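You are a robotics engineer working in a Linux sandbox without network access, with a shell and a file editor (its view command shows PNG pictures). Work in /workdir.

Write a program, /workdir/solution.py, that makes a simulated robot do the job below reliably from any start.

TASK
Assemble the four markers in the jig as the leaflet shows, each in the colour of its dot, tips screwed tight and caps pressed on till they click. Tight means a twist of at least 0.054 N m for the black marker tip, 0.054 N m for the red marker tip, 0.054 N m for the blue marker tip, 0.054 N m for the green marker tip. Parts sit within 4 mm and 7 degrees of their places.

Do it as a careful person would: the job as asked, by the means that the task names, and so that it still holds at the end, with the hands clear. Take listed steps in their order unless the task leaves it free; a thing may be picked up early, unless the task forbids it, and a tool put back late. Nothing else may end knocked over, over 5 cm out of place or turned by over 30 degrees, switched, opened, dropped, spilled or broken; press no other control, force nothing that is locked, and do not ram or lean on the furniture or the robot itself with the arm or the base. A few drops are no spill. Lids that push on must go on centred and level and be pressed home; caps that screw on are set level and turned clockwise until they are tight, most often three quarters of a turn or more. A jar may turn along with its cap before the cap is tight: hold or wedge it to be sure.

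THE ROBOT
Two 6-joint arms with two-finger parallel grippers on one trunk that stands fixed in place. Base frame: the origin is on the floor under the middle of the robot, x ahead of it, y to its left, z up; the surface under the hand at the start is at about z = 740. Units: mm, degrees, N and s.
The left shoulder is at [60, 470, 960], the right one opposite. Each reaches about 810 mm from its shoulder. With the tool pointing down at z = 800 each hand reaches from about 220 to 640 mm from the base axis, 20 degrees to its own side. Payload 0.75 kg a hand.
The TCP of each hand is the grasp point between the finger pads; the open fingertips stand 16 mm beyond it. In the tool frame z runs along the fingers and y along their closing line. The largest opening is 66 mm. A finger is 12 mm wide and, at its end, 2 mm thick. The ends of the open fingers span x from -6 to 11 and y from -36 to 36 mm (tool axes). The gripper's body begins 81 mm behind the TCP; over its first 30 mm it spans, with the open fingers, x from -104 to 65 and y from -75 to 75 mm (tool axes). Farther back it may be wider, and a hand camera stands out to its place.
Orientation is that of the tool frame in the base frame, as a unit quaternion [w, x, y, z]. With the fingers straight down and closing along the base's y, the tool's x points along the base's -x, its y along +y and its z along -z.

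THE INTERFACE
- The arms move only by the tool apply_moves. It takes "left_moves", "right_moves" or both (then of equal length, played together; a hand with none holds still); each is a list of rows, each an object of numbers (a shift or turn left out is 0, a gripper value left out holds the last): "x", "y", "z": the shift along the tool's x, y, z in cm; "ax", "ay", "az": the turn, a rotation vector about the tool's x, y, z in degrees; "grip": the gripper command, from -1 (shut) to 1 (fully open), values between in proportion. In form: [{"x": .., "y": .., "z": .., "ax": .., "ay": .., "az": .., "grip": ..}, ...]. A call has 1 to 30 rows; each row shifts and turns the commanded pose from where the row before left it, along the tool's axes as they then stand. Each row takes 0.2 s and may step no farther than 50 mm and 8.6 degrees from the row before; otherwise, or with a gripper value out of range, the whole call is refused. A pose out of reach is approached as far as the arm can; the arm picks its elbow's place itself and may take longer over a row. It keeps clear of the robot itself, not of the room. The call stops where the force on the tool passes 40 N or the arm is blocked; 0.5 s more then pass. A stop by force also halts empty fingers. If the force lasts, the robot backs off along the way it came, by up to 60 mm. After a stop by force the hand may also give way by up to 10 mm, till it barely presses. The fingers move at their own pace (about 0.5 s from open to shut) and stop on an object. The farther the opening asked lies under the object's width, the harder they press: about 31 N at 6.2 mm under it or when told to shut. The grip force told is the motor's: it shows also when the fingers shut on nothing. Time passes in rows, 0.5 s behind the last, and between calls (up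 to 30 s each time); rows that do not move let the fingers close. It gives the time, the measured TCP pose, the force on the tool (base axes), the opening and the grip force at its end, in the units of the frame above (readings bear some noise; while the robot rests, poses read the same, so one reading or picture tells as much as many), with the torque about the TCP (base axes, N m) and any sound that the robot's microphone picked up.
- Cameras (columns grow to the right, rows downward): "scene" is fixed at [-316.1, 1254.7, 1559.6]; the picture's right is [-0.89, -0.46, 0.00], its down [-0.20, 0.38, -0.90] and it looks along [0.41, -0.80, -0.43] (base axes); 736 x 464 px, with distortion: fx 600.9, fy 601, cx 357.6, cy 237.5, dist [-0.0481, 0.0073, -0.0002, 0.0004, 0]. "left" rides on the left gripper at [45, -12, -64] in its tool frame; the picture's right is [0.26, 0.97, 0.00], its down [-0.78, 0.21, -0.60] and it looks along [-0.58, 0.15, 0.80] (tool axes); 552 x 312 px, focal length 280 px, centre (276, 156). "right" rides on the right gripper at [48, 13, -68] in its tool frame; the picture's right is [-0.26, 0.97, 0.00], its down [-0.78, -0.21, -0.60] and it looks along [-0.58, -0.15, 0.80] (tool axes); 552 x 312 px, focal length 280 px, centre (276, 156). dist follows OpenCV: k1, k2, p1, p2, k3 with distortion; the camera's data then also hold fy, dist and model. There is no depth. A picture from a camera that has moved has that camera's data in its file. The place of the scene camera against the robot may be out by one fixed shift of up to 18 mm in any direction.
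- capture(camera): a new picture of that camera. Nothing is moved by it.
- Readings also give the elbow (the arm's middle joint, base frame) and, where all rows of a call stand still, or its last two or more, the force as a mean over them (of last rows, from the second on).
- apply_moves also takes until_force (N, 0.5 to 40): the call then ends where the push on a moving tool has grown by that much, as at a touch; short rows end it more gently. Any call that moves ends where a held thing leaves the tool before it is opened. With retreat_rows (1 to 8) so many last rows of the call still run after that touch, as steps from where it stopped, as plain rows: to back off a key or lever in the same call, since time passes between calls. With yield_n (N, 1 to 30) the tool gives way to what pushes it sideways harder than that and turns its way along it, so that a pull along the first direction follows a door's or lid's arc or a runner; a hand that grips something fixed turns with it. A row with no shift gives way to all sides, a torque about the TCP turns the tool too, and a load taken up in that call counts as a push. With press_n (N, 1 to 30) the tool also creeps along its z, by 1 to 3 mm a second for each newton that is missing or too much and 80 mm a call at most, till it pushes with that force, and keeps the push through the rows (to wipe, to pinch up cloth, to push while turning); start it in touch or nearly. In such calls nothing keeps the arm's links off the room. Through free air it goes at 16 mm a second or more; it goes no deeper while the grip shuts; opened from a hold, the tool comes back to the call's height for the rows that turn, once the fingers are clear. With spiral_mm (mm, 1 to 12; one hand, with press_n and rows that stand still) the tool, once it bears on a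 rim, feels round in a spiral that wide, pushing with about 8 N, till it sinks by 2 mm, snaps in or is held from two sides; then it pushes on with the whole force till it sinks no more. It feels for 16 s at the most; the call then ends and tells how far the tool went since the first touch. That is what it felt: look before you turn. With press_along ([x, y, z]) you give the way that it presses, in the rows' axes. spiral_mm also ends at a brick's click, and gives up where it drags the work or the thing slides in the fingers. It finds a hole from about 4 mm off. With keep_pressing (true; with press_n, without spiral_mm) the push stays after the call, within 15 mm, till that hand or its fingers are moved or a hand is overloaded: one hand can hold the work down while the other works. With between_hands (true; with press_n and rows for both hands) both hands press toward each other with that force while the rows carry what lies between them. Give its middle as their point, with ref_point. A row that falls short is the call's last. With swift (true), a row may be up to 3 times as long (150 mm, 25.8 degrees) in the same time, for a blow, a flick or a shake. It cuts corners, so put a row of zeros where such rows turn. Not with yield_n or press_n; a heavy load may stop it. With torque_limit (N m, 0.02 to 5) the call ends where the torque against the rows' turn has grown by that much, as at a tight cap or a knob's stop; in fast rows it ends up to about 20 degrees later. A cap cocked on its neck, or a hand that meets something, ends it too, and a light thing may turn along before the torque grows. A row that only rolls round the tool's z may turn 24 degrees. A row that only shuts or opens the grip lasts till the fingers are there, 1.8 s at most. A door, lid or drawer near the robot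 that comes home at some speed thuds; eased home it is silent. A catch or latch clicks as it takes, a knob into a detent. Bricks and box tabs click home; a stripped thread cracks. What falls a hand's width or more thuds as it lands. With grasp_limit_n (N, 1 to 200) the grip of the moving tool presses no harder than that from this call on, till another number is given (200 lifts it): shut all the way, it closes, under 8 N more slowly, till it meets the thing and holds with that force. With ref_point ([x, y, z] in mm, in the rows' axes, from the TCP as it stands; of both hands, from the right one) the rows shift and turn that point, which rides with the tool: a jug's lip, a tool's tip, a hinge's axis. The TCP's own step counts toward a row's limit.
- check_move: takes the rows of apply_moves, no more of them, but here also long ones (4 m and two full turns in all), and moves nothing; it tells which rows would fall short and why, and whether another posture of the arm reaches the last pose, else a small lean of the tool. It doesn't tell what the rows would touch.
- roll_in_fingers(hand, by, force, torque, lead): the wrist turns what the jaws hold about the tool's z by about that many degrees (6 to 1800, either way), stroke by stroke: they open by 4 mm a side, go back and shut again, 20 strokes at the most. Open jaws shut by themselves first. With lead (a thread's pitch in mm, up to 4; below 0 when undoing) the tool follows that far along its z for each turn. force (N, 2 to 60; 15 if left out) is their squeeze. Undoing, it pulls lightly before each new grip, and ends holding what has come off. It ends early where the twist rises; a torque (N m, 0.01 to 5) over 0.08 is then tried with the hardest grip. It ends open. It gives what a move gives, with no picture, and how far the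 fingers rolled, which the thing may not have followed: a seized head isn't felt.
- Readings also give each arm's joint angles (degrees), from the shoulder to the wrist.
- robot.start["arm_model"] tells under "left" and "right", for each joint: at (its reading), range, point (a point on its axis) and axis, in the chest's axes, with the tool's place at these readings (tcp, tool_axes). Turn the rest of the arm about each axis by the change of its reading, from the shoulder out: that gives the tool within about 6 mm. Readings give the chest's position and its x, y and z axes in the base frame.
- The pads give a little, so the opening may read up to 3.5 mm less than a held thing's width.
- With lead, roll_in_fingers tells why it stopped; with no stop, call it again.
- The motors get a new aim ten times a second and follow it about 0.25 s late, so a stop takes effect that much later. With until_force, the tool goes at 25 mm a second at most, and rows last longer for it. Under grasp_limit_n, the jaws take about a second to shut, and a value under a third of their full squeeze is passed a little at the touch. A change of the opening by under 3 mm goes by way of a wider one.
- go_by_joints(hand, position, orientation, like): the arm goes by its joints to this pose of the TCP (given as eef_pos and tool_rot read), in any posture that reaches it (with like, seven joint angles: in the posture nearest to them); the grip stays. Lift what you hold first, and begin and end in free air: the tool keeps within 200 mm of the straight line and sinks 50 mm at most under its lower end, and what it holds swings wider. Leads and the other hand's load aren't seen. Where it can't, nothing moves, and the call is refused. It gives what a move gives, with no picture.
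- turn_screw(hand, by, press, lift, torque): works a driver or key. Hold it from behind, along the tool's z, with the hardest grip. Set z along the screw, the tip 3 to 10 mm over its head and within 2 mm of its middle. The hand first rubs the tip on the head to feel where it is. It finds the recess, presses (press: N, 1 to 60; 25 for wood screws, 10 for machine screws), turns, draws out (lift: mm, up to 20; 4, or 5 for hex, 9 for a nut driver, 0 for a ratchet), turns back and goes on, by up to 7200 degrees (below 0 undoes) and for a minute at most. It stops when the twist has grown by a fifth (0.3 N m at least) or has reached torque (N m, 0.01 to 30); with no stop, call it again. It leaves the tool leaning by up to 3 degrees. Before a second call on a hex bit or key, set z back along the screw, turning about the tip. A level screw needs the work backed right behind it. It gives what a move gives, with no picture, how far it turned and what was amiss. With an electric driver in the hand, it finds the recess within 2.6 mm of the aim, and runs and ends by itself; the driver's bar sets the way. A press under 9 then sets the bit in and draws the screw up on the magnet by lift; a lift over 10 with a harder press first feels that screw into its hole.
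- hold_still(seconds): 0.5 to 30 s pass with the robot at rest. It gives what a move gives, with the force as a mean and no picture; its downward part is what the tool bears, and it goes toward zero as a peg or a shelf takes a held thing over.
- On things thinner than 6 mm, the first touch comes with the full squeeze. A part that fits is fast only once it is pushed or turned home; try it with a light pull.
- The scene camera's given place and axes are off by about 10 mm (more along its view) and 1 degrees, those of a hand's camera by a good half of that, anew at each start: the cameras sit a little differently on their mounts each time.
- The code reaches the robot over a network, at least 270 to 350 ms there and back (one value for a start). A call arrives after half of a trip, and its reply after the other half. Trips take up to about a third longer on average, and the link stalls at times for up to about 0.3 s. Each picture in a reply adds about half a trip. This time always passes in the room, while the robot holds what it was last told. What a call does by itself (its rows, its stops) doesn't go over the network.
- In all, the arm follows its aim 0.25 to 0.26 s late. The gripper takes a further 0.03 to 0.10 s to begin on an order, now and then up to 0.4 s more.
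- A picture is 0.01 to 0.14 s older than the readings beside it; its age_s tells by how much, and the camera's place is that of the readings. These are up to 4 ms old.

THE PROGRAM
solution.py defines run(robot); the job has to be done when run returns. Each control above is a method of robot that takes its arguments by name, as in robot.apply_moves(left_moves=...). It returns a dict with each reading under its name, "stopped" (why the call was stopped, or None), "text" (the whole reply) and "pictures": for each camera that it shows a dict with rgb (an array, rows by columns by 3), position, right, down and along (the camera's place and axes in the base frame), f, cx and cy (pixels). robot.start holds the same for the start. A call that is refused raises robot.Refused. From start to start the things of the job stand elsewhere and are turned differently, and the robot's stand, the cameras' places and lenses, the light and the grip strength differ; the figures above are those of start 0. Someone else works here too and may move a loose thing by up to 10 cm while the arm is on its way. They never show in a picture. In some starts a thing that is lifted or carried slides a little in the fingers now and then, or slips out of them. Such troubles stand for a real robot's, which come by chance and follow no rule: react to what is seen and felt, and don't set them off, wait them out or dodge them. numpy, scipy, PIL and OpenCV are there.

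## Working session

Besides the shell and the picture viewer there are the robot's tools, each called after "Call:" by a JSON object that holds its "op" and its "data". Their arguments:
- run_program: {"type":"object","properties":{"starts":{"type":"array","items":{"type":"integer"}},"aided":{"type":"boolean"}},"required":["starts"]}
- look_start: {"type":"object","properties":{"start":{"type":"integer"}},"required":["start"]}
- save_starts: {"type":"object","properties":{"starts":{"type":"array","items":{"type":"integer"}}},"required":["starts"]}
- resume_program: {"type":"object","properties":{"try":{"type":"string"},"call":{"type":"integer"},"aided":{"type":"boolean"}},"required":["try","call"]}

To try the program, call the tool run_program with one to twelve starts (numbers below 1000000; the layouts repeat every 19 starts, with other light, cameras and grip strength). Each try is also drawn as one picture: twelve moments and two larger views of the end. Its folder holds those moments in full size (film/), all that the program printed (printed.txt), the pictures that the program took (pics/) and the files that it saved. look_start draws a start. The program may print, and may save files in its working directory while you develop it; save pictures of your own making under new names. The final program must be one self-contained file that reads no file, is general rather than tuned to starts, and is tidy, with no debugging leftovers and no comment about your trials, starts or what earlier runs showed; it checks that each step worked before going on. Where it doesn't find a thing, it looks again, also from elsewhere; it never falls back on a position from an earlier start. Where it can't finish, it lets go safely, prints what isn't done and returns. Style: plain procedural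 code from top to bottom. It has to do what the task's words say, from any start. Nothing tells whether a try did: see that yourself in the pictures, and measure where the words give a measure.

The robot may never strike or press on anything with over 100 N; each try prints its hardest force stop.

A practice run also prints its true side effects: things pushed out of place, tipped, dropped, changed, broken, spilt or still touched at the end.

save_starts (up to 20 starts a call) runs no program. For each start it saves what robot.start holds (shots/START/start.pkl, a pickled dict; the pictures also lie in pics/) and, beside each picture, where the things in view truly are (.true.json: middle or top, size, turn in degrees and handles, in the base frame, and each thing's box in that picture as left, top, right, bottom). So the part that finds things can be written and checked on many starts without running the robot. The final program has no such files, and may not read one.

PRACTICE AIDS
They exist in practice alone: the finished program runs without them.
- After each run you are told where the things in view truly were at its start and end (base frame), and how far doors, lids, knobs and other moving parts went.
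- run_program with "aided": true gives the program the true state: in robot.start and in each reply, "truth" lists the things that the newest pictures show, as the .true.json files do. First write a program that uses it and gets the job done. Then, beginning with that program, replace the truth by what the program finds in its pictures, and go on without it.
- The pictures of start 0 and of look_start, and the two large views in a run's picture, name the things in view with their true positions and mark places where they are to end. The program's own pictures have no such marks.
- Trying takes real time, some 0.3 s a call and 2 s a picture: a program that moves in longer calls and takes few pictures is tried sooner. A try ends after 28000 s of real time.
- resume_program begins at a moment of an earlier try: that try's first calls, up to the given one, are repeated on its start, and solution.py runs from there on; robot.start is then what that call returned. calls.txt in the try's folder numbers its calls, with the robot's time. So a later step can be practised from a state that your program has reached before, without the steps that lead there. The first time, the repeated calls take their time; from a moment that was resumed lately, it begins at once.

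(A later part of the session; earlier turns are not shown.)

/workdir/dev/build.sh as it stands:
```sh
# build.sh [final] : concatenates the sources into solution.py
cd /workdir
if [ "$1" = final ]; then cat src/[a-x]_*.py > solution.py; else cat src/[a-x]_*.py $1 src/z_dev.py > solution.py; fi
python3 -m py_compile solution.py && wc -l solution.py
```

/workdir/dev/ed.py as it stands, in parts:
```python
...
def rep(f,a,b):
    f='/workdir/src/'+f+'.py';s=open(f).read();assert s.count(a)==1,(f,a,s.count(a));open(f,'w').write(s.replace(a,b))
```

```bash
cd /workdir && cat src/d_move.py src/e_look.py
```

```text
# ---------------------------------------------------------------- room to move

def points_of(thing):
    """Points all over a thing's outside."""
    points = []
    for body in bodies_of(thing):
        length, radius = LENGTH[body["kind"]], RADIUS[body["kind"]]
        shell = np.vstack([ring(radius, z) for z in np.linspace(length, 0, length // 10)])
        points.append(body["o"] + shell @ body["R"].T)
    if thing["kind"] == "jig":
        points.append(thing["o"] + table_grid(7.5, 16, (-150, 151), (-45, 46)) @ thing["R"].T)
    return np.vstack(points)


def obstacles(*spared, coming=()):
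    """All that is or will be on the table but for the spared things, and the robot's own platform."""
    points = [points_of(thing) for thing in (*THINGS.values(), *coming)
              if not thing.get("lost") and all(thing is not other for other in spared)]
    return cKDTree(np.vstack(points + [NOW["racks"], NOW["leaflet"], table_grid(15, 834, (100, 161))]))


def gripper_balls(p, R, width, held=None):
    """Middles and radii of the balls that fill the gripper and the part that it holds."""
    fingers = FINGER_BALLS + [0, width / 2, 0, 0]
    balls = [fingers, fingers * [1, -1, 1, 1], BODY_BALLS]
    if held:
        radius = RADIUS[held["kind"]]
        balls += [np.r_[point_on(held, z), radius] for z in np.linspace(radius, LENGTH[held["kind"]] - radius, 5)]
    balls = np.vstack(balls)
    return p + balls[:, :3] @ R.T, balls[:, 3]


def clearance(room, p, R, width, held=None):
    middles, radii = gripper_balls(p, R, width, held)
    over_table = np.where(radii < 8, 99, middles[:, 2] - TABLE)
    return (np.minimum(room.query(middles)[0], over_table) - radii).min()


def reachable(hand, p, R):
    q = joints_for(hand, p, R)
    return np.all((q > LOWEST_JOINTS + JOINT_MARGIN) & (q < HIGHEST_JOINTS - JOINT_MARGIN))


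def within_reach(hand, p, R):
    """The place drawn toward the shoulder as far as the arm needs."""
    wrist = p - HAND * R[:, 2] - ARMS[hand]["shoulder"] - ARMS[hand]["calibration"][12:]
    excess = np.hypot(*wrist[:2]) - np.sqrt(598 ** 2 - wrist[2] ** 2)
    return p - max(excess, 0) * unit(wrist * [1, 1, 0])


# ---------------------------------------------------------------- moving

def send(hand, rows):
    """Play rows; False where the robot stopped on the way."""
    for first in range(0, len(rows), 30):
        reading = NOW["reading"] = NOW["robot"].apply_moves(**{hand + "_moves": rows[first:first + 30]})
        NOW["heard"] += str(reading.get("heard", ""))
        if reading["stopped"] or any("out of reach" in name for name in reading):
            ARMS[hand].update(aim=read_pose(hand), doubt=1)
            return False
    return True


def command(hand, aims):
    """Turn aims for the joints into rows and play them."""
    rows = []
    for q in aims:
        p0, R0 = ARMS[hand]["aim"]
        allowed = np.clip(q, LOWEST_JOINTS, HIGHEST_JOINTS)
        allowed[1] -= (allowed[2] - q[2]) / 2
        p, R = ARMS[hand]["aim"] = forward(hand, allowed)
        spin = Rotation.from_matrix(R0.T @ R).as_rotvec(degrees=True)
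        only_rolls = np.allclose(np.r_[p - p0, spin[:2]], 0, atol=1e-6)
        count = int(max(np.linalg.norm(p - p0) / 48, np.linalg.norm(spin) / (23 if only_rolls else 8.4))) + 1
        for i in range(count):
            row = np.r_[(p - p0) @ R0 @ turn(*spin * i / count) / 10, spin] / count
            rows.append(dict(zip(("x", "y", "z", "ax", "ay", "az"), row.round(5).tolist())))
    return send(hand, rows)


def set_jaws(hand, width):
    return send(hand, [{"grip": float(np.clip(width / 33 - 1, -1, 1))}])


def levers(hand, q, depth):
    """How many metres a point on the tool's axis moves for a radian of each joint."""
    places = np.array([p + depth * R[:, 2] for p, R in (forward(hand, q + step) for step in 0.01 * np.eye(7, 6))])
    return (places[:6] - places[6]) / np.radians(0.01) / 1000


def aim_for(hand, q, step=0, force=(0, 0, 0)):
    """The aim that brings the soft joints to q by this last step while the pads exert a force."""
    weight = levers(hand, q, -100)[:, 2]
    strain = np.degrees(levers(hand, q, PAD[2]) @ force / STIFFNESS)
    way = np.clip(step / 0.1 + np.clip(strain / 0.1, -1, 1), -1, 1)
    return q + SAG * weight + strain + (FRICTION + RUB * abs(weight)) * way


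def follow(hand, path, free=True):
    """Lead the joints along a path. In free air, where they come to rest corrects the pose that
    the robot is believed to aim at, the more so the more that pose is in doubt."""
    steps = np.diff([joints(hand), *path], axis=0) * min(len(path), 3)
    aims = [aim_for(hand, q, step) for q, step in zip(path, steps)]
    rest = aim_for(hand, path[-1])
    if not command(hand, aims + [aims[-1]] * 2 + [rest]):
        return False
    if free and reachable(hand, *true_pose(hand, path[-1])):
        doubt = ARMS[hand]["doubt"]
        miss = np.clip(path[-1] - joints(hand), -4 * doubt, 4 * doubt)
        ARMS[hand].update(aim=forward(hand, rest - doubt * miss), doubt=max(doubt / 2, 0.25))
    return True


def glide(hand, p, R, pace=15, free=True):
    """Go straight to a true pose, so many mm a row."""
    p0, R0 = tool(hand)
    spin = Rotation.from_matrix(R @ R0.T).as_rotvec(degrees=True)
    count = int(max(np.linalg.norm(p - p0) / pace, np.linalg.norm(spin) / 7)) + 1
    shares = np.arange(1, count + 1) / count
    return follow(hand, [joints_for(hand, p0 + (p - p0) * s, turn(*spin * s) @ R0) for s in shares], free)


def settle(hand, p, R, point=PAD, tolerance=1.2):
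    """Correct until this point of the tool is where the pose has it; False if something is in the way."""
    for attempt in range(8):
        here, axes = tool(hand)
        miss = here + axes @ point - p - R @ point
        if np.hypot(*miss[:2]) < tolerance * 1.1 ** attempt and abs(miss[2]) < 1.2 + tolerance:
            break
        if attempt > 2 and np.linalg.norm(miss) > 7 or not glide(hand, p, R):
            return False
    return True


def draw_back(hand):
    p, R = tool(hand)
    glide(hand, within_reach(hand, p - HOVER * R[:, 2], R), R, 12)


def travel(hand, p, R):
    """Go to a pose by a way that leads over everything on the table and keeps off the leaflet."""
    held = ARMS[hand]["held"]
    floor = 20 + max([TABLE + 95] + [point_on(part, LENGTH[part["kind"]])[2]
                                     for part in THINGS.values() if part.get("fitted")])
    leaflet = cKDTree(NOW["leaflet"])
    (p0, R0), q0, q1 = tool(hand), joints(hand), joints_for(hand, p, R)
    wrist0, wrist1 = p0 - HAND * R0[:, 2], p - HAND * R[:, 2]
    stops = [q0]
    for s in np.linspace(0, 1, int(max(np.linalg.norm(p - p0) / 40, abs(q1 - q0).max() / 15)) + 2):
        shoulder_to_elbow = joints_for(hand, wrist0 + s * (wrist1 - wrist0) + HAND * R[:, 2], R)[:3]
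        here, axes = true_pose(hand, np.r_[shoulder_to_elbow, q0[3:] + s * (q1 - q0)[3:]])
        middles, radii = gripper_balls(here, axes, opening(hand), held)
        here = within_reach(hand, here + UP * max(0, floor - (middles[:, 2] - radii).min()), axes)
        for _ in range(20):
            if 0 < s < 1 and clearance(leaflet, here, axes, opening(hand), held) < 25:
                here = here - [10, 0, 0]
        stops.append(joints_for(hand, here, axes))
    stops = np.array(stops + [q1])
    poses = [forward(hand, q) for q in stops]
    rows = np.cumsum([0] + [max(np.linalg.norm(b[0] - a[0]) / 30, Rotation.from_matrix(b[1] @ a[1].T).magnitude() * 8)
                            for a, b in zip(poses, poses[1:])])
    times = np.r_[min(0.4, rows[-1]), np.arange(1.2, rows[-1] - 1.0, 1.0), np.maximum(rows[-1] - [0.6, 0.2, 0], 0.4)]
    return follow(hand, np.array([np.interp(times, rows, column) for column in stops.T]).T)


def park(hand):
    p, R = np.array([280.0, 460 * SIDE[hand], 1050]), tool_axes(0, 0)
    if np.linalg.norm(tool(hand)[0] - p) > 40:
        travel(hand, p, R)


def other_hand(hand):
    return "left" if hand == "right" else "right"


# ---------------------------------------------------------------- looking around

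def look(hand):
    view = ARMS[hand]["view"] = make_view(hand, NOW["robot"].capture(camera=hand)["pictures"][hand])
    if "table" in ARMS[hand]:
        sort_colours(view)
    return view


def survey_views(hand):
    """Views over the table, each round of them from slightly different places."""
    park(other_hand(hand))
    set_jaws(hand, 66)
    views, aside = [], (0, -1, 1)[ARMS[hand]["rounds"] % 3]
    ARMS[hand]["rounds"] += 1
    for x, y, z, heading, tilt in SURVEY_POSES:
        R = tool_axes((heading + 25 * aside) * SIDE[hand], tilt)
        travel(hand, np.array([x, (y + 20 * abs(aside)) * SIDE[hand], z], float), R)
        views.append(look(hand))
    return views


def find_leaflet(views):
    """Points on the leaflet, which leans back from a straight foot line beyond the bare table."""
    grid = table_grid(5, TABLE, (400, 1000), (-600, 600))
    plain, bare = (share(views, paint, grid).reshape(240, 120).astype(np.float32) for paint in ("plain", "table"))
    feet = table_grid(6, TABLE, (520, 800), (-300, 300))
    along = np.linspace(-200, 200, 11)
    probes = [(plain, [(x, y, 0) for x in (7, 14) for y in along]),
              (1 - bare, [(x, y, 0) for x in (60, 120) for y in along[2:-2]]),
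              (bare, [(-8, y, 0) for y in along] + [(0, y, 0) for y in (-235, -222, 222, 235)])]
    best, foot, R = 0, None, None
    for axes in (turn(0, 0, yaw) for yaw in range(-30, 31, 2)):
        rating = np.prod([sample(image, ((feet[:, None] + points @ axes.T)[..., :2] - [400, -600]) / 5).mean(axis=1)
                          for image, points in probes], axis=0)
        if rating.max() >= best:
            best, foot, R = rating.max(), feet[rating.argmax()], axes
    return foot + table_grid(12, 0, (0, 320), (-216, 217)) @ (R @ turn(0, -60, 0)).T


def find_racks(views):
    grid = table_grid(6, TABLE + RACK_TOP, (230, 800), (-660, 660))
    return grid[share(views, "wood", grid) > 0.5]


def find_bare_table(views):
    """Spots near the middle that have bare table all around."""
    spots = table_grid(15, TABLE, (260, 600), (-400, 401))
    around = spots[:, None] + table_grid(20, 0, (-20, 21), (-20, 21))
    return spots[share(views, "table", around).min(axis=1) > 0.4]


def evidence(views, part, quality):
    """How much speaks for a part's pose: the share of its outline that fits, and its colours."""
    return quality + rate(views, part["kind"], part["colour"], part["o"][None], part["R"][:, 2])[0] / 4


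def find_standing(views, kind, colour):
    """A part at that one of its likeliest places on the table that has the most evidence."""
    best, part = 0, new_thing(kind, colour, THINGS["jig", None]["o"])
    for rating, foot in best_places(views, kind, colour, table_grid(3, resting_height(kind)), count=6):
        guess = new_thing(kind, colour, foot)
        showing = [view for view in views if sample(view["free"], project(view, middle_of(guess))) > 0.9]
        if showing and rating > 0.03:
            guess, quality = refine(showing, guess, [], [10, 10, 0, 0, 0, 0], (4, 2, 1))
            best, part = max((best, part), (evidence(views, guess, quality), guess), key=lambda entry: entry[0])
    return dict(part, lost=best < FOUND, fitted=False, fast=False, turned=0)


def survey():
    """Look over the table with both hands, calibrate them on what they see and find everything;
    False where the jig does not show."""
    views, finger_views = [], []
    for hand, arm in ARMS.items():
        own = survey_views(hand)
        arm["table"] = table_colour(own)
        finger_views.append(finger_view(own))
        for view in own:
            place_camera(view)
            sort_colours(view)
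        views += own
    calibrate_roughly(views, finger_views)
    jig = find_jig(views)
    if not jig:
        return False
    THINGS["jig", None] = jig
    for _ in range(2):
        THINGS.update({key: find_standing(views, *key) for key in product(PARTS, COLOURS)})
        calibrate_finely(views, finger_views)
    NOW.update(leaflet=find_leaflet(views), racks=find_racks(views), bare=find_bare_table(views))
    return True


def wake(robot):
    NOW.update(robot=robot, reading=robot.start, heard="", leaflet=np.zeros((0, 3)))
    THINGS.clear()
    for hand, arm in ARMS.items():
        p, R = read_pose(hand)
        camera_p, camera_R = camera_pose(robot.start["pictures"][hand])
        arm.clear()
        arm.update(shoulder=np.array(robot.start["chest position"]) + [60, 470 * SIDE[hand], 0],
                   mount=((camera_p - p) @ R, R.T @ camera_R), calibration=np.zeros(15), doubt=0.5, rounds=0, held=None)
        arm["aim"] = forward(hand, aim_for(hand, joints(hand)))
```

```bash
cd /workdir && cat src/f_plan.py src/g_track.py
```

```text
# ---------------------------------------------------------------- planning

def seat_of(part):
    """The part as it has to stand in the jig."""
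    jig = THINGS["jig", None]
    offset = [(COLOURS.index(part["colour"]) - 1.5) * SOCKET_PITCH, 0, SEAT[part["kind"]]]
    return new_thing(part["kind"], part["colour"], jig["o"] + jig["R"] @ offset)


def marker(colour):
    """The parts that are in this colour's socket."""
    return [THINGS[kind, colour] for kind in PARTS if THINGS[kind, colour].get("fitted")]


def jaw_width(kind):
    return 2 * RADIUS[kind] + 16


def grip_place(part, R):
    """Where the TCP is when the pads hold a part."""
    return np.maximum(point_on(part, GRIP[part["kind"]]), [-np.inf, -np.inf, TABLE + 10]) - R @ PAD


def best_stance(hand, room, part, pitch, limit=np.inf):
    """The best way to hold a part with its axis at this angle to the fingers: (cost, tool axes)."""
    lean, bearing = angle_between(part["R"][:, 2], UP), heading_of(part["R"][:, 2])
    stances = [(bearing, pitch - lean), (bearing + 180, pitch + lean)]
    if not 8 < lean < 172:
        stances = [(heading, pitch if lean < 90 else pitch % 360 - 180) for heading in ALL_ROUND]
    rise = UP * (MOUTH[part["kind"]] - SEAT[part["kind"]] + 22 if part.get("fitted") else 35)
    best = np.inf, None
    for heading, tilt in stances:
        if abs(tilt) > 70 or (tilt / 12) ** 2 > limit:
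            continue
        R = tool_axes(heading, tilt)
        p = grip_place(part, R)
        if all(reachable(hand, p + shift, R) for shift in (0, rise, -HOVER * R[:, 2])):
            gap = min(clearance(room, p + shift, R, jaw_width(part["kind"]))
                      for shift in (0, rise, -HOVER / 2 * R[:, 2], -HOVER * R[:, 2]))
            q = joints_for(hand, p + rise, R)
            cost = np.sum(np.square([tilt / 12, max(0, 16 - gap) / 3, max(0, 44 - q[2]) / 7, q[3] / 50, q[5] / 90]))
            if gap > 1 and cost < best[0]:
                best = cost, R
    return best


def plan_carry(part, goal, coming=()):
    """How to take a part and bring it into the goal's pose: (cost, hand, axes to take, axes to put)."""
    itself = THINGS[part["kind"], part["colour"]]
    room = obstacles(itself, coming=coming)
    room_at_goal = obstacles(itself, *marker(part["colour"])) if goal.get("fitted") else room
    best = np.inf, None, None, None
    for pitch in sorted(range(-160, 161, 5), key=abs):
        for hand in ARMS:
            take = best_stance(hand, room, part, pitch, best[0])
            if take[0] < best[0]:
                put = best_stance(hand, room_at_goal, goal, pitch, best[0] - take[0])
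                if take[0] + put[0] < best[0]:
                    best = take[0] + put[0], hand, take[1], put[1]
    return best


def rests_for(part):
    """Poses for a part on the bare table near both arms, standing ones first, the best first."""
    spots, kind = NOW["bare"], part["kind"]
    room = obstacles(THINGS[kind, part["colour"]]).query(spots + 20 * UP)[0]
    farthest = np.max([np.linalg.norm((spots - arm["shoulder"])[:, :2], axis=1) for arm in ARMS.values()], axis=0)
    cost = np.where(room > 30, np.maximum(farthest, 560) / 2 - np.minimum(room, 70), np.inf)
    standing, lying = [], []
    while len(standing) < 8 and np.isfinite(cost).any():
        best = cost.argmin()
        standing.append(new_thing(kind, part["colour"], spots[best]))
        for R in (part_axes(bearing, 90) for bearing in (120, 240) if room[best] > LENGTH[kind] / 2 + 12):
            foot = spots[best] + RADIUS[kind] * UP - LENGTH[kind] / 2 * R[:, 2]
            lying.append(new_thing(kind, part["colour"], foot, R))
        cost[np.linalg.norm(spots - spots[best], axis=1) < 40] = np.inf
    return standing, lying


def plan_move(part):
    """The next carry of a part, into the jig or to where it can be taken anew: (hand, take, put, goal)."""
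    seat = dict(seat_of(part), fitted=True)
    cost, *direct = plan_carry(part, seat)
    standing, lying = rests_for(part)
    for rest in standing if cost > 18 else []:
        first, *carry = plan_carry(part, rest)
        if first + 12 < cost and first + 12 + plan_carry(rest, seat)[0] < cost:
            return *carry, rest
    for rest in lying if cost == np.inf else []:
        first, *carry = plan_carry(part, rest)
        if first < cost and plan_carry(rest, standing[0])[0] < cost:
            return *carry, rest
    return *direct, seat


def stroke_pose(tip, heading, tilt):
    R = tool_axes(heading, tilt)
    return point_on(tip, GRIP["tip"]) - R @ (PAD * [tilt > 0, 1, 1]), R


def plan_strokes(tip):
    """The hand, the tilt and the falling headings for the longest clockwise strokes round a tip."""
    room = obstacles(*marker(tip["colour"]))
    best = np.inf, None, None, None
    for hand, arm in ARMS.items():
        for tilt in range(0, 66, 5):
            run, last = [], None
            for heading in heading_of(tip["o"] - arm["shoulder"]) - np.arange(-155, 156, 5):
                p, R = stroke_pose(tip, heading, tilt)
                q = joints_for(hand, p, R)
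                good = reachable(hand, p, R) and q[2] > 26 and clearance(room, p, R, jaw_width("tip")) > 8
                run = (run if run and abs(q - last).max() < 20 else []) + [heading] if good else []
                last = q
                if len(run) > 3 and 220 / len(run) + tilt / 6 < best[0]:
                    best = 220 / len(run) + tilt / 6, hand, tilt, run
    return best[1:]


# ---------------------------------------------------------------- keeping track

def carried(hand):
    """The held part in the base frame, as a list of one or none."""
    held, (p, R) = ARMS[hand]["held"], tool(hand)
    return [dict(held, o=p + R @ held["o"], R=R @ held["R"])] if held else []


def best_fit(views, guesses, others, spread):
    """The best that refining makes of these guesses, from near by and from farther off."""
    return max((refine(views, guess, others, spread, reaches) for guess in guesses
                for reaches in ((3, 1.5, 1, 0.6), (10, 6, 3, 1.5, 1, 0.6))), key=lambda fit: fit[1])


def sight(view, thing):
    """Correct a thing's place from a view; False where it is not about there."""
    height = 1.5 if thing.get("fitted", True) else 4
    found, quality = best_fit([view], [thing], neighbours(thing) + carried(view["hand"]), [10, 10, height, 0, 0, 5])
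    if quality > SEEN:
        thing.update(found)
    return quality > SEEN


def holds(hand, kind):
    return abs(opening(hand) - 2 * RADIUS[kind] + 1.2) < 3


def sight_held(view):
    """Correct how the held part lies in the fingers; False where it does not show there."""
    arm = ARMS[view["hand"]]
    guesses = [dict(arm["held"]) for _ in range(5)]
    for guess, swing in zip(guesses, (0, -12, 12, -28, 28)):
        shift_thing(guess, np.array([0, 0, 0, 0, swing, 0]), PAD)
    found, quality = best_fit([on_the_hand(view)], guesses[:1], [], [3, 1, 8, 1.5, 8, 1])
    if quality < 0.75:
        slid, better = best_fit([on_the_hand(view)], guesses, [], [8, 2, 30, 3, 20, 3])
        if better > quality + 0.08:
            found, quality = slid, better
    if quality > SEEN:
        arm["held"] = found
    return quality > SEEN


def views_around(point):
    """Close views of a point from three sides, by the nearer hand."""
    hand = min(ARMS, key=lambda name: np.linalg.norm(point - ARMS[name]["shoulder"]))
    room, outward, views = obstacles(), heading_of(point - ARMS[hand]["shoulder"]), []
    park(other_hand(hand))
    set_jaws(hand, 66)
    for side in (-1, 0, 1):
        for swing, tilt, distance in product((100, 70, 45, 25, 10), (0, 15, 30, 45), (190, 230, 280)):
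            R = tool_axes(outward + side * swing, tilt)
            p = point - R @ [46 - 0.45 * distance, 0, 0.89 * distance - 66]
            if reachable(hand, p, R) and clearance(room, p, R, 66) > 20:
                travel(hand, p, R)
                views.append(look(hand))
                break
    return views


def unexplained(view, colour):
    """The view without the ink of this colour that the known things account for."""
    bodies = [body for thing in THINGS.values() if not thing.get("lost") for body in bodies_of(thing)]
    rows, columns = np.nonzero((view["like"][colour] * view["free"])[::2, ::2] > 0.2)
    paint, owner = paints_seen(view, bodies, 2 * np.c_[columns, rows])
    same = np.array([body["colour"] == colour for body in bodies])[owner]
    known = np.zeros_like(view["free"])
    known[2 * rows, 2 * columns] = (paint == INK) & same | (paint == DARK) & (colour == "black")
    rest = view["like"][colour] * (1 - cv2.dilate(known, np.ones((5, 5))))
    return dict(view, like={**view["like"], colour: rest})


def likely_poses(views, part, spots, step):
    """Poses in which a part may stand or lie over these spots of the table, the likeliest first."""
    kind, colour = part["kind"], part["colour"]
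    views, room, poses = [unexplained(view, colour) for view in views], obstacles(), []
    spots = spots[cKDTree(NOW["leaflet"][:, :2]).query(spots[:, :2])[0] > 9]
    lying = [(bearing, 90, RADIUS[kind]) for bearing in range(0, 360, step)]
    for bearing, lean, height in [(0, 0, 0), (0, 180, LENGTH[kind])] + lying:
        R = part_axes(bearing, lean)
        feet = np.vstack([spots + UP * (height + floor) for floor in (0, RACK_FLOOR, RACK_TOP - 1)])
        feet = feet[room.query(feet + LENGTH[kind] / 2 * R[:, 2], distance_upper_bound=6)[0] > 5.8]
        poses += [(rating, new_thing(kind, colour, foot, R))
                  for rating, foot in best_places(views, kind, colour, feet, R[:, 2], 2)]
    return [pose for rating, pose in sorted(poses, key=lambda entry: -entry[0]) if rating > 0.05]


def turn_over(part):
    """Take a part's other end for its foot."""
    part.update(o=point_on(part, LENGTH[part["kind"]]), R=part["R"] @ turn(0, 180, 0))


def wrong_way_round(views, part):
    """Whether a core is taken to stand on its head, or a cap's dark opening to be its top."""
    if part["kind"] != "cap":
        return part["kind"] == "core" and part["R"][2, 2] < 0
    votes = 0
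    for view, end in product(views, (-1, 1)):
        face = point_on(part, (1 + end) * LENGTH["cap"] / 2)
        inside, rim = (np.median(sample(view["rgb"], project(view, face + ring(radius) @ part["R"].T)).max(axis=1))
                       for radius in (2, 10))
        facing = end * part["R"][:, 2] @ unit(view["p"] - face)
        votes += end * max(0, facing - 0.1) * np.clip(0.6 - inside / (rim + 1), -0.3, 0.3)
    return votes > 0


def inspect(part, guess):
    """Look closely for a part at and around a guess; True where it is found there."""
    for _ in range(2):
        centre = middle_of(guess)
        views = views_around(centre)
        if not views:
            return False
        spots = centre * [1, 1, 0] + table_grid(3, TABLE, (-150, 150), (-150, 150))
        fits = [best_fit(views, [pose], neighbours(pose), [20, 20, 20, 30, 30, 30])
                for pose in [guess] + likely_poses(views, part, spots, 15)[:8]]
        guess, quality = max(fits, key=lambda fit: evidence(views, *fit))
        if evidence(views, guess, quality) < FOUND:
            return False
        if np.linalg.norm(middle_of(guess) - centre) < 30:
            break
    follow_jig(views, [THINGS["jig", None]])
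    if wrong_way_round(views, guess):
        turn_over(guess)
    upright = angle_between(guess["R"][:, 2], UP) < 8
    part.update(o=guess["o"], R=np.eye(3) if upright else guess["R"], lost=False)
    part["fitted"] = upright and in_place(part)
    return True


def in_place(part):
    miss = part["o"] - seat_of(part)["o"]
    return np.hypot(*miss[:2]) < 16 and abs(miss[2] - 2) < 6


def follow_jig(views, guesses):
    """Move the jig, and what is in it, to where these views show it."""
    jig = THINGS["jig", None]
    found, quality = best_fit(views, guesses, neighbours(jig), [20, 20, 0, 0, 0, 10])
    if quality > SEEN:
        for part in (part for colour in COLOURS for part in marker(colour)):
            part["o"] = found["o"] + found["R"] @ jig["R"].T @ (part["o"] - jig["o"])
        jig.update(found)


def look_around():
    """Look over the table again with the free hands."""
    views = [view for hand in ARMS if not ARMS[hand]["held"] for view in survey_views(hand)]
    follow_jig(views, [THINGS["jig", None], find_jig(views) or THINGS["jig", None]])
    if len(views) == 2 * len(SURVEY_POSES):
        NOW.update(racks=find_racks(views), bare=find_bare_table(views))
    return views


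def find_again(part):
    """Look for a part where it was last, then all over the table from changing places."""
    if inspect(part, part):
        return True
    for _ in range(3):
        guesses = likely_poses(look_around(), part, table_grid(4, TABLE), 30)
        if part["fitted"]:
            guesses.insert(0, part)
        for _ in range(3):
            if guesses and inspect(part, guesses[0]):
                return True
            guesses = [guess for guess in guesses if np.linalg.norm(middle_of(guess) - middle_of(guesses[0])) > 60]
    return False
```

```bash
cd /workdir && cat src/h_do.py
```

```text
# ---------------------------------------------------------------- handling

def approach(hand, part, R):
    """Bring the open fingers round a part by sight; False where it is gone or out of their reach."""
    park(other_hand(hand))
    set_jaws(hand, jaw_width(part["kind"]))
    if not travel(hand, within_reach(hand, grip_place(part, R) - HOVER * R[:, 2], R), R):
        return False
    for steps in ([(HOVER - 10, 4), (0, 2)], [(0, 1.2)]):
        part["lost"] = not sight(look(hand), part)
        for back, tolerance in steps:
            place = within_reach(hand, grip_place(part, R) - back * R[:, 2], R)
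            if part["lost"] or not settle(hand, place, R, PAD, tolerance):
                draw_back(hand)
                return False
    return True


def pick(hand, part, R):
    """Take a part with the tool turned so and lift it; False where that came to nothing."""
    kind = part["kind"]
    if not approach(hand, part, R):
        return False
    set_jaws(hand, 0)
    part["lost"] = True
    if not holds(hand, kind):
        let_go(hand, kind)
        return False
    p, R = tool(hand)
    axis = part["R"][:, 2] @ R
    swing = np.degrees(np.arctan2(axis[0], axis[2]))
    ARMS[hand]["held"] = new_thing(kind, part["colour"], (part["o"] - p) @ R * [1, 0, 1], turn(0, swing, 0))
    glide(hand, p + 35 * UP, R, 8)
    return not fell(hand, part)


def holding_pose(hand, R, goal):
    """The tool pose that has the held part in the goal's pose, turned from R as far as the arm can."""
    held = ARMS[hand]["held"]
    axis, wanted = R @ held["R"][:, 2], goal["R"][:, 2]
    for angle in np.linspace(angle_between(axis, wanted), 0, 6):
        axes = turn(*unit(np.cross(axis, wanted)) * angle) @ R
        if reachable(hand, goal["o"] - axes @ held["o"], axes):
            break
    return goal["o"] - axes @ held["o"], axes


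def fell(hand, part):
    """Feel whether the part has left the fingers; if so, note where and open them."""
    if holds(hand, part["kind"]):
        return False
    part.update(o=middle_of(carried(hand)[0]) * [1, 1, 0] + TABLE * UP, R=np.eye(3))
    let_go(hand, part["kind"])
    return True


def still_held(hand, part):
    return not fell(hand, part) and sight_held(look(hand))


def let_go(hand, kind):
    ARMS[hand]["held"] = None
    set_jaws(hand, jaw_width(kind))
    draw_back(hand)


def set_down(hand, part, R, goal):
    """Put the held part on the table."""
    p, R = holding_pose(hand, R, goal)
    for _ in range(3):
        if not holds(hand, part["kind"]) or travel(hand, p + 30 * UP, R):
            break
    seen = still_held(hand, part)
    if ARMS[hand]["held"]:
        p, R = holding_pose(hand, R, goal)
        settle(hand, p + 5 * UP, R, PAD, 3)
        glide(hand, p - 2 * UP, R, 3, free=False)
        part.update(o=np.r_[carried(hand)[0]["o"][:2], goal["o"][2]], R=goal["R"], lost=not seen)
        let_go(hand, part["kind"])


def put_aside(hand):
    """Get rid of the held part gently, wherever there is room."""
    held = ARMS[hand]["held"]
    part, room = THINGS[held["kind"], held["colour"]], obstacles()
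    pitch = np.degrees(np.arctan2(-held["R"][0, 2], -held["R"][2, 2]))
    for rest in sum(rests_for(part), []):
        _, R = best_stance(hand, room, rest, pitch)
        if R is not None:
            return set_down(hand, part, R, rest)
    p, R = tool(hand)
    glide(hand, p - UP * (points_of(carried(hand)[0])[:, 2].min() - TABLE - RACK_TOP), R, 5, free=False)
    let_go(hand, part["kind"])


def viewpoint(hand, p, R, mouth):
    """A place near p from which the camera sees the mouth past the fingers and the held part."""
    view, held, room = dict(ARMS[hand]["view"], opening=opening(hand)), ARMS[hand]["held"], obstacles()
    place_camera(view)
    view = on_the_hand(view)
    rings = mouth + np.vstack([ring(19), ring(19, -25)])
    places = p + np.vstack([table_grid(10, z, (-150, 151), (-150, 151)) for z in (0, 25, 50)])
    pixels = project(view, (rings - places[:, None]) @ R).reshape(-1, 2)
    seen = (sample(view["free"], pixels) > 0.9) & (paints_seen(view, [held], pixels)[0] == AIR)
    for place in places[np.argsort(np.linalg.norm(places - p, axis=1) - 400 * seen.reshape(-1, 16).mean(axis=1))]:
        if reachable(hand, place, R) and clearance(room, place, R, opening(hand), held) > 15:
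            return place
    return p


def base_of(part):
    """What a part goes into or onto."""
    if part["kind"] == "barrel":
        return THINGS["jig", None]
    return THINGS["tip" if part["kind"] == "cap" else "barrel", part["colour"]]


def at_mouth(part):
    """The part as it stands when it is about to enter its base."""
    base = seat_of(part) if part["kind"] == "barrel" else base_of(part)
    foot = np.r_[base["o"][:2], THINGS["jig", None]["o"][2] + MOUTH[part["kind"]]]
    return new_thing(part["kind"], part["colour"], foot)


def next_aim(misses):
    """Where beside the seen mouth the true one most likely is, after these touches have missed it."""
    spots = table_grid(0.25, 0, (-4, 4.1), (-4, 4.1))
    near = [np.exp(-0.5 * ((spots - place)[:, :2] ** 2).sum(axis=1)) for place in (np.zeros(3), *misses)]
    return spots[np.argmax(near[0] * np.prod(1 - 0.85 * np.array(near[1:]), axis=0))]


def enter(hand, part, R, misses):
    """Line the held part up over its base by sight and lead it in; False where it did not enter."""
    p, R = holding_pose(hand, R, at_mouth(part))
    arrived = travel(hand, viewpoint(hand, p + 22 * UP, R, at_mouth(part)["o"]), R)
    if not still_held(hand, part) or not arrived:
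        return False
    if not sight(ARMS[hand]["view"], base_of(part)):
        look_around()
        park(other_hand(hand))
        return False
    p, R = holding_pose(hand, R, at_mouth(part))
    for _ in range(3):
        glide(hand, p + 14 * UP, R, 10)
        if not still_held(hand, part):
            return False
        p, R = holding_pose(hand, R, at_mouth(part))
        aim = p + next_aim(misses)
        if settle(hand, aim + 5 * UP, R, ARMS[hand]["held"]["o"], 0.8) and holds(hand, part["kind"]):
            offset = carried(hand)[0]["o"] - at_mouth(part)["o"]
            glide(hand, aim - 9 * UP, R, 3, free=False)
            if carried(hand)[0]["o"][2] < at_mouth(part)["o"][2] - 4.5:
                return True
            misses.append(offset)
    glide(hand, p + 14 * UP, R, 10)
    return False


def press(hand):
    """Push the gripped cap down, harder each time; True once it clicks."""
    for share in (0.3, 0.45, 0.6):
        if "snap" not in NOW["heard"]:
            q, force = joints(hand), -UP * share * NOW["reading"][hand + "_grip_force"]
            if command(hand, [aim_for(hand, q, 0, force * s) for s in (0.3, 0.6, 0.8, 1, 1)]):
                command(hand, [aim_for(hand, joints(hand), 0, force * s) for s in (0.4, 0)])
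    return "snap" in NOW["heard"]


def insert(hand, part, R):
    """Put the held part into or onto its marker."""
    kind, misses = part["kind"], []
    if not any(ARMS[hand]["held"] and enter(hand, part, R, misses) for _ in range(4)):
        return
    NOW["heard"] = ""
    p, R = holding_pose(hand, R, at_mouth(part))
    glide(hand, p - (MOUTH[kind] - RELEASE[kind]) * UP, R, 4, free=False)
    fast = press(hand) if kind == "cap" else kind != "tip"
    let_go(hand, kind)
    part.update(at_mouth(part), fitted=True, turned=0)
    part["o"][2] += SEAT[kind] - MOUTH[kind] + THREAD_RISE * (kind == "tip")
    part["lost"] = not (sight(look(hand), part) and in_place(part))
    part["fast"] = fast


def press_home(cap):
    """Take hold of a cap that sits on its tip and press it on."""
    _, hand, R, _ = plan_carry(cap, cap)
    if hand and approach(hand, cap, R):
        NOW["heard"] = ""
        set_jaws(hand, 0)
        cap["fast"] = holds(hand, "cap") and press(hand)
        let_go(hand, "cap")


def circle(hand, tip, tilt, first, last):
    """The joints' path on which the fingers go round a tip from one heading to another."""
    headings = np.linspace(first, last, max(3, int(abs(last - first) / (8 if tilt else 20))) + 2)
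    return [joints_for(hand, *stroke_pose(tip, heading, tilt)) for heading in headings]


def twist(hand):
    """The torque (N m) against a clockwise turn, as the last joint feels it, less its friction."""
    axis = read_pose(hand)[1][:, 2]
    return NOW["reading"][hand + "_moment"] @ axis / axis[2] - np.radians(FRICTION[5]) * STIFFNESS[5]


def stroke(hand, path, wedge):
    """Grip the tip, turn it along the path while bearing on it and let go; the twist that this
    took, or None where the fingers lost it."""
    set_jaws(hand, 0)
    force, felt = wedge - 0.3 * NOW["reading"][hand + "_grip_force"] * UP, None
    aims = [aim_for(hand, path[0], 0, force * s) for s in (0.4, 0.8, 1)]
    aims += [aim_for(hand, q, 3 * step, force) for q, step in zip(path[1:], np.diff(path, axis=0))]
    if holds(hand, "tip") and command(hand, aims):
        felt = twist(hand)
        command(hand, [aim_for(hand, path[-1], 0, force * s) for s in (0.5, 0)])
    set_jaws(hand, 34)
    return felt


def thread_gap(view, tip):
    """How far a tip is seen to stand over its barrel."""
    barrel, tip = (best_fit([view], [part], neighbours(part), [10, 10, 5, 0, 0, 0])[0] for part in (base_of(tip), tip))
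    return np.clip(tip["o"][2] - barrel["o"][2] - LENGTH["barrel"], 0, THREAD_RISE)


def screw(tip):
    """Run a tip down its thread in long strokes and tighten it in short ones. For those, a push
    to the side wedges the barrel, so that it turns along only under more twist than is asked."""
    hand, tilt, headings = plan_strokes(tip)
    if not hand or not approach(hand, tip, tool_axes(headings[0], tilt)):
        return
    outward, heading, twists = tip["o"] - ARMS[hand]["shoulder"], headings[0], []
    while not tip["lost"]:
        to_go = THREAD_TURN + 30 - tip["turned"]
        sweep = min(max(to_go, 40), headings[0] - headings[-1])
        first = np.clip(heading_of(outward) + sweep / 2, headings[-1] + sweep, headings[0])
        if not (follow(hand, circle(hand, tip, tilt, heading, first)) and settle(hand, *stroke_pose(tip, first, tilt))):
            break
        heading = first - sweep
        felt = stroke(hand, circle(hand, tip, tilt, first, heading), WEDGE * (to_go < 1) * unit(np.cross(UP, outward)))
        if felt is None:
            break
        twists += [felt] if to_go < 1 else []
        tip["o"] = tip["o"] - UP * THREAD_RISE * np.clip(THREAD_TURN - tip["turned"], 0, sweep) / THREAD_TURN
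        tip["turned"] += sweep
        tip["lost"] = not sight(look(hand), tip)
        if len(twists) > 2 and np.mean(twists[-3:]) > 1.3 * TIGHT or len(twists) > 7:
            gap = thread_gap(ARMS[hand]["view"], tip)
            tip.update(fast=gap < 0.6 * THREAD_RISE, turned=THREAD_TURN * (1 - gap / THREAD_RISE))
            break
    draw_back(hand)


def finished(part):
    return part.get("fitted") and not part["lost"] and (part.get("fast") or part["kind"] in ("barrel", "core"))


def carry(part):
    """Bring a loose part into the jig or a step nearer to it; False where no hand can get at it."""
    hand, take, put, goal = plan_move(part)
    if not hand and part["kind"] == "core":
        turn_over(part)
        hand, take, put, goal = plan_move(part)
    if not hand:
        part["lost"] = True
        return False
    if pick(hand, part, take):
        if goal.get("fitted"):
            insert(hand, part, put)
        else:
            set_down(hand, part, put, goal)
        if ARMS[hand]["held"]:
            put_aside(hand)
    return True


def finish(part):
    """Take the steps that a part still needs, whatever has become of it."""
    for _ in range(14):
        if finished(part):
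            return
        if part["lost"]:
            if not find_again(part):
                return
        elif not part["fitted"]:
            if not carry(part):
                return
        elif part["kind"] == "tip":
            screw(part)
        else:
            press_home(part)


def fetch_early(part):
    """Bring a part to the front if the markers will stand in the way of taking it."""
    markers = [seat_of(THINGS[kind, colour]) for kind in PARTS[:PARTS.index(part["kind"]) + 1] for colour in COLOURS]
    for rest in rests_for(part)[0][:1]:
        cost, hand, take, put = plan_carry(part, rest)
        if cost + 8 < plan_carry(part, rest, markers)[0] and pick(hand, part, take):
            set_down(hand, part, put, rest)


def remoteness(colour):
    return min(np.linalg.norm(seat_of(THINGS["barrel", colour])["o"] - arm["shoulder"]) for arm in ARMS.values())


def assemble():
    """Follow the leaflet: all barrels, then the cores, the tips and the caps."""
    colours = sorted(COLOURS, key=remoteness, reverse=True)
    for kind in PARTS:
        for colour in colours:
            finish(THINGS[kind, colour])
        colours = [colour for colour in colours if finished(THINGS[kind, colour])]


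def run(robot):
    wake(robot)
    try:
        if any(survey() for _ in range(3)):
            for key in product(PARTS, COLOURS):
                if not THINGS[key]["lost"] or find_again(THINGS[key]):
                    fetch_early(THINGS[key])
            for _ in range(2):
                assemble()
        else:
            print("The jig is nowhere to be seen.")
    except Exception as trouble:
        print("Stopped early:", trouble)
        for hand, arm in ARMS.items():
            arm.update(aim=read_pose(hand), doubt=1)
            if arm["held"]:
                put_aside(hand)
            let_go(hand, "cap")
    for hand in ARMS:
        park(hand)
    for kind, colour in product(PARTS, COLOURS):
        if not finished(THINGS.get((kind, colour), {})):
            print(f"Not done: the {colour} marker's {kind}.")
```

```bash
cd /workdir && cp -r src src_027 && python3 - <<'E'
exec(open('dev/ed.py').read())
rep('g_track', "[3, 1, 8, 1.5, 8, 1]", "[3, 1, 8, 1.5, 2, 1]")
E
grep -n "1.5, 2, 1" src/g_track.py; cat dev/ed.py; cat dev/fakeall.sh; cat dev/s.py; cat src/z_dev.py; sed -n 120,150p src/c_vis.py
```

```text
36:    found, quality = best_fit([on_the_hand(view)], guesses[:1], [], [3, 1, 8, 1.5, 2, 1])
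def sub(f,a,b,new):
    f='/workdir/src/'+f+'.py';s=open(f).read();i=s.index(a);j=s.index(b,i+1) if b else len(s);open(f,'w').write(s[:i]+new+s[j:])
def rep(f,a,b):
    f='/workdir/src/'+f+'.py';s=open(f).read();assert s.count(a)==1,(f,a,s.count(a));open(f,'w').write(s.replace(a,b))
export OMP_NUM_THREADS=1 OPENBLAS_NUM_THREADS=1; (python3 dev/fake.py 0 1 2 3 4 5 6 7 8 9 > /tmp/a.txt 2>&1 & python3 dev/fake.py 10 11 12 13 14 15 16 17 18 > /tmp/b.txt 2>&1; wait); cat /tmp/a.txt /tmp/b.txt | sed 's/np.float64//' | grep -v '^  ' | cut -c1-330
# compact summary of a batch
import sys,glob,re,os,numpy as np
for d in sorted(sum([glob.glob(f'/workdir/runs/{p}*') for p in sys.argv[1].split(',')],[])):
    if not os.path.exists(d+'/out.txt'): print(d,open(d+'/printed.txt').read()[-300:]);continue
    L=open(d+'/out.txt').read().splitlines();rel={};q=[]
    for l in L:
        m=re.search(r'sight (\w+)-tip.* rel (-?\d+)/',l)
        if m: rel[m[1]]=m[2]
        m=re.search(r'(sight|held) (\S+) True q([\d.]+)',l)
        if m: q.append((float(m[3]),m[1]+' '+m[2]+'@'+l.split()[0]))
    S=[int(m[1]) for l in L if (m:=re.search(r'settle True (\d+)',l))]
    n=lambda s:sum(s in l for l in L);last=[l for l in L if re.match(r' *\d+ +\d+\.\d ',l)][-1].split()[:2]
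    print(os.path.basename(d),'calls/t',*last,L[-1],'adv',n('ADVANCE'),'snaps',n('-> True') and sum(' press ' in l and 'True' in l for l in L),'rel',*rel.values(),'misses',n('touch')-n(' set_down')-2*sum(' enter' in l and 'True' in l for l in L),f'settle {np.mean(S):.1f}','minq',*sorted(q)[0],open(d+'/printed.txt').read().strip()[-150:])
    def big(l):
        m=re.search(r' d \[(.*?)\]',l);return m and np.abs(np.array(m[1].split(),float)).max()>(4 if 'held' in l else 5)
    odd=[l for l in L if (' False' in l and 'inspect' not in l) or 'inspect' in l or ('!!' in l and 'snap' not in l) or 'put_aside' in l or 'missed' in l or 'Error' in l or 'DROP' in l or big(l)]
    for l in odd[:int(sys.argv[2]) if len(sys.argv)>2 else 6]: print('     ',re.sub(' +',' ',l)[:170])


# ================================================================ development log (not in the final file)
import pickle, sys, copy, traceback, time, types
LOG = []; OUT = []; TR = {}; DEV = dict(n=0, rel={})
def fmt(x):
    if isinstance(x, dict): return f"{x.get('colour')}-{x['kind']}" if 'kind' in x else 'view'
    if isinstance(x, np.ndarray):
        if x.shape == (3, 3): return f"<h{np.degrees(np.arctan2(-x[0,1], x[1,1])):.0f} t{angle_between(-x[:,2], UP):.0f}>"
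        return '[' + ' '.join(f'{v:.1f}' for v in x.ravel()[:8]) + ']'
    if isinstance(x, (tuple, list)): return '(' + ' '.join(fmt(v) for v in (x if len(x) < 6 else [x[0], x[-1]])) + ')'
    return f'{x:.3g}' if isinstance(x, float) else str(x)
def say(*a):
    OUT.append(f"{DEV['n']:4d} {NOW['reading']['clock']:6.1f} " + ' '.join(fmt(x) for x in a))
def tru(thing):
    t = TR.get((thing['kind'], thing['colour']))
    return f"T{'' if t['n'] == DEV['n'] else '(old)'} {[int(v) for v in t['centre'][:2]]} z{t['foot_top_z'][0]:.0f} y{t['yaw']:.0f} t{t['tilt']:.0f}" if t else ''
def wrap_robot(robot):
    def call(name):
        def f(**kw):
            r = getattr(robot, name)(**kw); DEV['n'] += 1
            for th in r.get('truth', []):
                n = th['name'].split(); TR[n[-1], n[0] if len(n) > 2 else None] = dict(th, n=DEV['n'])
            LOG.append((name, DEV['n'], {k: v for k, v in r.items() if k != 'pictures'}))
            odd = {k: v for k, v in r.items() if k not in robot.start and 'joints allow' not in k and 'mean force' not in k and k not in ('truth', 'taken', 'stops so far') and 'stopped in' not in k}
            if r.get('stopped') or odd: say('!!', r.get('stopped'), str(odd)[:200])
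            return r
        return f
    return types.SimpleNamespace(start=robot.start, Refused=robot.Refused, **{n: call(n) for n in ('apply_moves', 'capture', 'hold_still', 'check_move')})
def trace(name, before=None, after=None):
    if name not in globals(): return
    f = globals()[name]
    def g(*a, **k):
        s = before(*a, **k) if before else None
        r = f(*a, **k)
        if after: after(r, s, *a, **k)
        return r
    globals()[name] = g
def state():
    return copy.deepcopy(({h: {k: v for k, v in a.items() if k != 'view'} for h, a in ARMS.items()}, THINGS, {k: v for k, v in NOW.items() if k != 'robot'}))
def slim(v): return {k: x for k, x in v.items() if k not in ('rgb', 'light', 'like', 'free', 'room')}
def after_look(r, s, hand): r['n'] = DEV['n']; LOG.append(('view', DEV['n'], slim(r), copy.deepcopy(THINGS), copy.deepcopy(ARMS[hand]['held'])))
def after_fit(r, s, views, guesses, others, spread):
    LOG.append(('fit', DEV['n'], [slim(v) for v in views], copy.deepcopy(guesses[0]), copy.deepcopy(others), spread, (), copy.deepcopy(r))); DEV['q'] = r[1]
def after_sight(r, s, view, thing, *a, **k):
    rel = ''; c = thing['colour']
    b, t = TR.get(('barrel', c)), TR.get(('tip', c))
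    if thing['kind'] == 'tip' and thing.get('fitted') and b and t and b['n'] == t['n'] == DEV['n']:
        d = b['yaw'] - t['yaw']; d0, last, turned = DEV['rel'].get(c, (d, 0, 0)) if thing['turned'] else (d, 0, 0)
        last += (d - d0 - last + 30) % 360 - 30; DEV['rel'][c] = d0, last, thing['turned']
        rel = f"rel {last:.0f}/{thing['turned']:.0f} barrel y{b['yaw']:.0f} z{b['foot_top_z'][0]:.0f}"
    say('  sight', thing, bool(r), f"q{DEV['q']:.2f}", thing['o'], 'd', thing['o'] - s, tru(thing), rel)
def pitch(h): return np.degrees(np.arctan2(h['R'][0, 2], -h['R'][2, 2]))
def after_held(r, s, view):
    h = ARMS[view['hand']]['held']; say('  held', h, bool(r), f"q{DEV['q']:.2f}", h['o'], 'd', h['o'] - s['o'], f'dpitch {pitch(h) - pitch(s):.1f}', 'mid', point_on(carried(view['hand'])[0], LENGTH[h['kind']] / 2), tru(h))
def after_follow(r, s, hand, path, free=True, *a, **k): LOG.append(('follow', DEV['n'], hand, s, np.array(path), joints(hand), free, r))
def after_settle(r, s, hand, p, R, point=PAD, tol=1.0):
    a, b = tool(hand); say('  settle', r, DEV['n'] - s, a + b @ point - p - R @ point)
def after_glide(r, s, hand, p, R, pace=15, free=True):
    if not free: say('  touch', tool(hand)[0] - p, 'F', np.array(NOW['reading'][hand + '_ft_force']))
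def after_command(r, s, hand, aims, *a, **k): LOG.append(('command', DEV['n'], hand, aims[-1], joints(hand)))
def after_stroke(r, s, hand, path, push, *a):
    C = [x for x in LOG if x[0] == 'command' and x[1] > s]
    if len(C) < 2: return say('  stroke missed')
    c = C[1]; rd = [x for x in LOG if x[0] == 'apply_moves' and x[1] == c[1]][0][2]
    LOG.append(('stroke', DEV['n'], hand, np.array(path), push, rd, c, r))
    (a, A), (b, B) = true_pose(hand, c[4]), true_pose(hand, path[-1])
    say('  stroke', r is not None, 'wedge', float(np.linalg.norm(push)), 'felt', r and float(r), 'twist', float(np.dot(rd[hand + '_moment'], A[:, 2]) / A[2, 2]), 'F', np.array(rd[hand + '_ft_force']), 'off', a - b, 'w', rd[hand + '_grip_width'], rd[hand + '_grip_force'])
trace('look', None, after_look); trace('best_fit', None, after_fit)
trace('sight', lambda v, t, *a, **k: t['o'].copy(), after_sight)
trace('sight_held', lambda v: dict(ARMS[v['hand']]['held']), after_held)
trace('follow', lambda h, *a, **k: joints(h), after_follow)
trace('settle', lambda *a, **k: DEV['n'], after_settle); trace('glide', None, after_glide); trace('command', None, after_command)
trace('stroke', lambda *a, **k: DEV['n'], after_stroke)
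for _n in ('plan_move', 'plan_strokes', 'pick', 'find_again', 'enter', 'press'):
    trace(_n, None, lambda r, s, *a, _n=_n, **k: say(' ' + _n, *a, '->', r))
trace('inspect', lambda p, g: g['o'].copy(), lambda r, s, p, g: say(' inspect', p, s, '->', r, 'mid', middle_of(p), 'axis', p['R'][:, 2], p.get('fitted'), tru(p)))
for _n in ('insert', 'set_down', 'put_aside', 'look_around', 'press_home', 'screw'):
    trace(_n, lambda *a, _n=_n, **k: say(' ' + _n, *a))
for _n in ('carry', 'find_again', 'screw', 'press_home'): trace(_n, lambda part: (say('ADVANCE', part), LOG.append(('state', DEV['n'], state()))))
trace('survey', None, lambda r, s: LOG.append(('state', DEV['n'], state())))
_run = run
def run(robot):
    LOG.append(('start', 0, {k: v for k, v in robot.start.items() if k != 'pictures'})); t0 = time.process_time()
    try:
        _run(wrap_robot(robot))
    except BaseException:
        OUT.append(traceback.format_exc()); print(OUT[-1].splitlines()[-1])
    finally:
        OUT.append(f'cpu {time.process_time() - t0:.0f}')
        LOG.append(('state', DEV['n'], state()))
        open('out.txt', 'w').write('\n'.join(OUT) + '\n'); pickle.dump(LOG, open('log.pkl', 'wb'))

def bodies_of(thing):
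    """The round bodies that make up a thing."""
    if thing["kind"] != "jig":
        return [thing]
    return [new_thing(kind, colour, thing["o"] + thing["R"] @ [(i - 1.5) * SOCKET_PITCH, y, 0], thing["R"])
            for kind, y in (("socket", 0), ("dot", DOT_OFFSET)) for i, colour in enumerate(COLOURS)]


def share(views, paint, points):
    """How much each point shows this paint, as a mean over the views that see it."""
    total, weights = 0, 1e-3
    for view in views:
        pixels = project(view, points)
        free = sample(view["free"], pixels)
        total, weights = total + free * sample(view["like"][paint], pixels), weights + free
    return total / weights


def find_jig(views):
    """The jig, from its row of dots and its grey plate; None if it does not show."""
    turns = np.array([turn(0, 0, yaw) for yaw in np.arange(0, 360, 1.0)])
    dots = np.array([[(i - 1.5) * SOCKET_PITCH, DOT_OFFSET, 0] for i in range(4)])
    plate = np.array([(x, y, 16) for x in (-140, -75, 0, 75, 140) for y in (-36, 0, 36)])
    best, jig = 0.15, None
    for dot, colour in list(zip(dots, COLOURS))[1:]:
        for _, foot in best_places(views, "dot", colour, table_grid(3, TABLE), count=3):
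            middles = foot - turns @ dot
            rating = np.mean([rate(views, "dot", c, middles + turns @ d) for d, c in zip(dots, COLOURS)], axis=0)
            rating *= share(views, "plain", middles[:, None] + plate @ turns.transpose(0, 2, 1)).mean(axis=1) ** 2
            if rating.max() > best:
```

```bash
cd /workdir && sh dev/build.sh
```

```text
1604 solution.py
```

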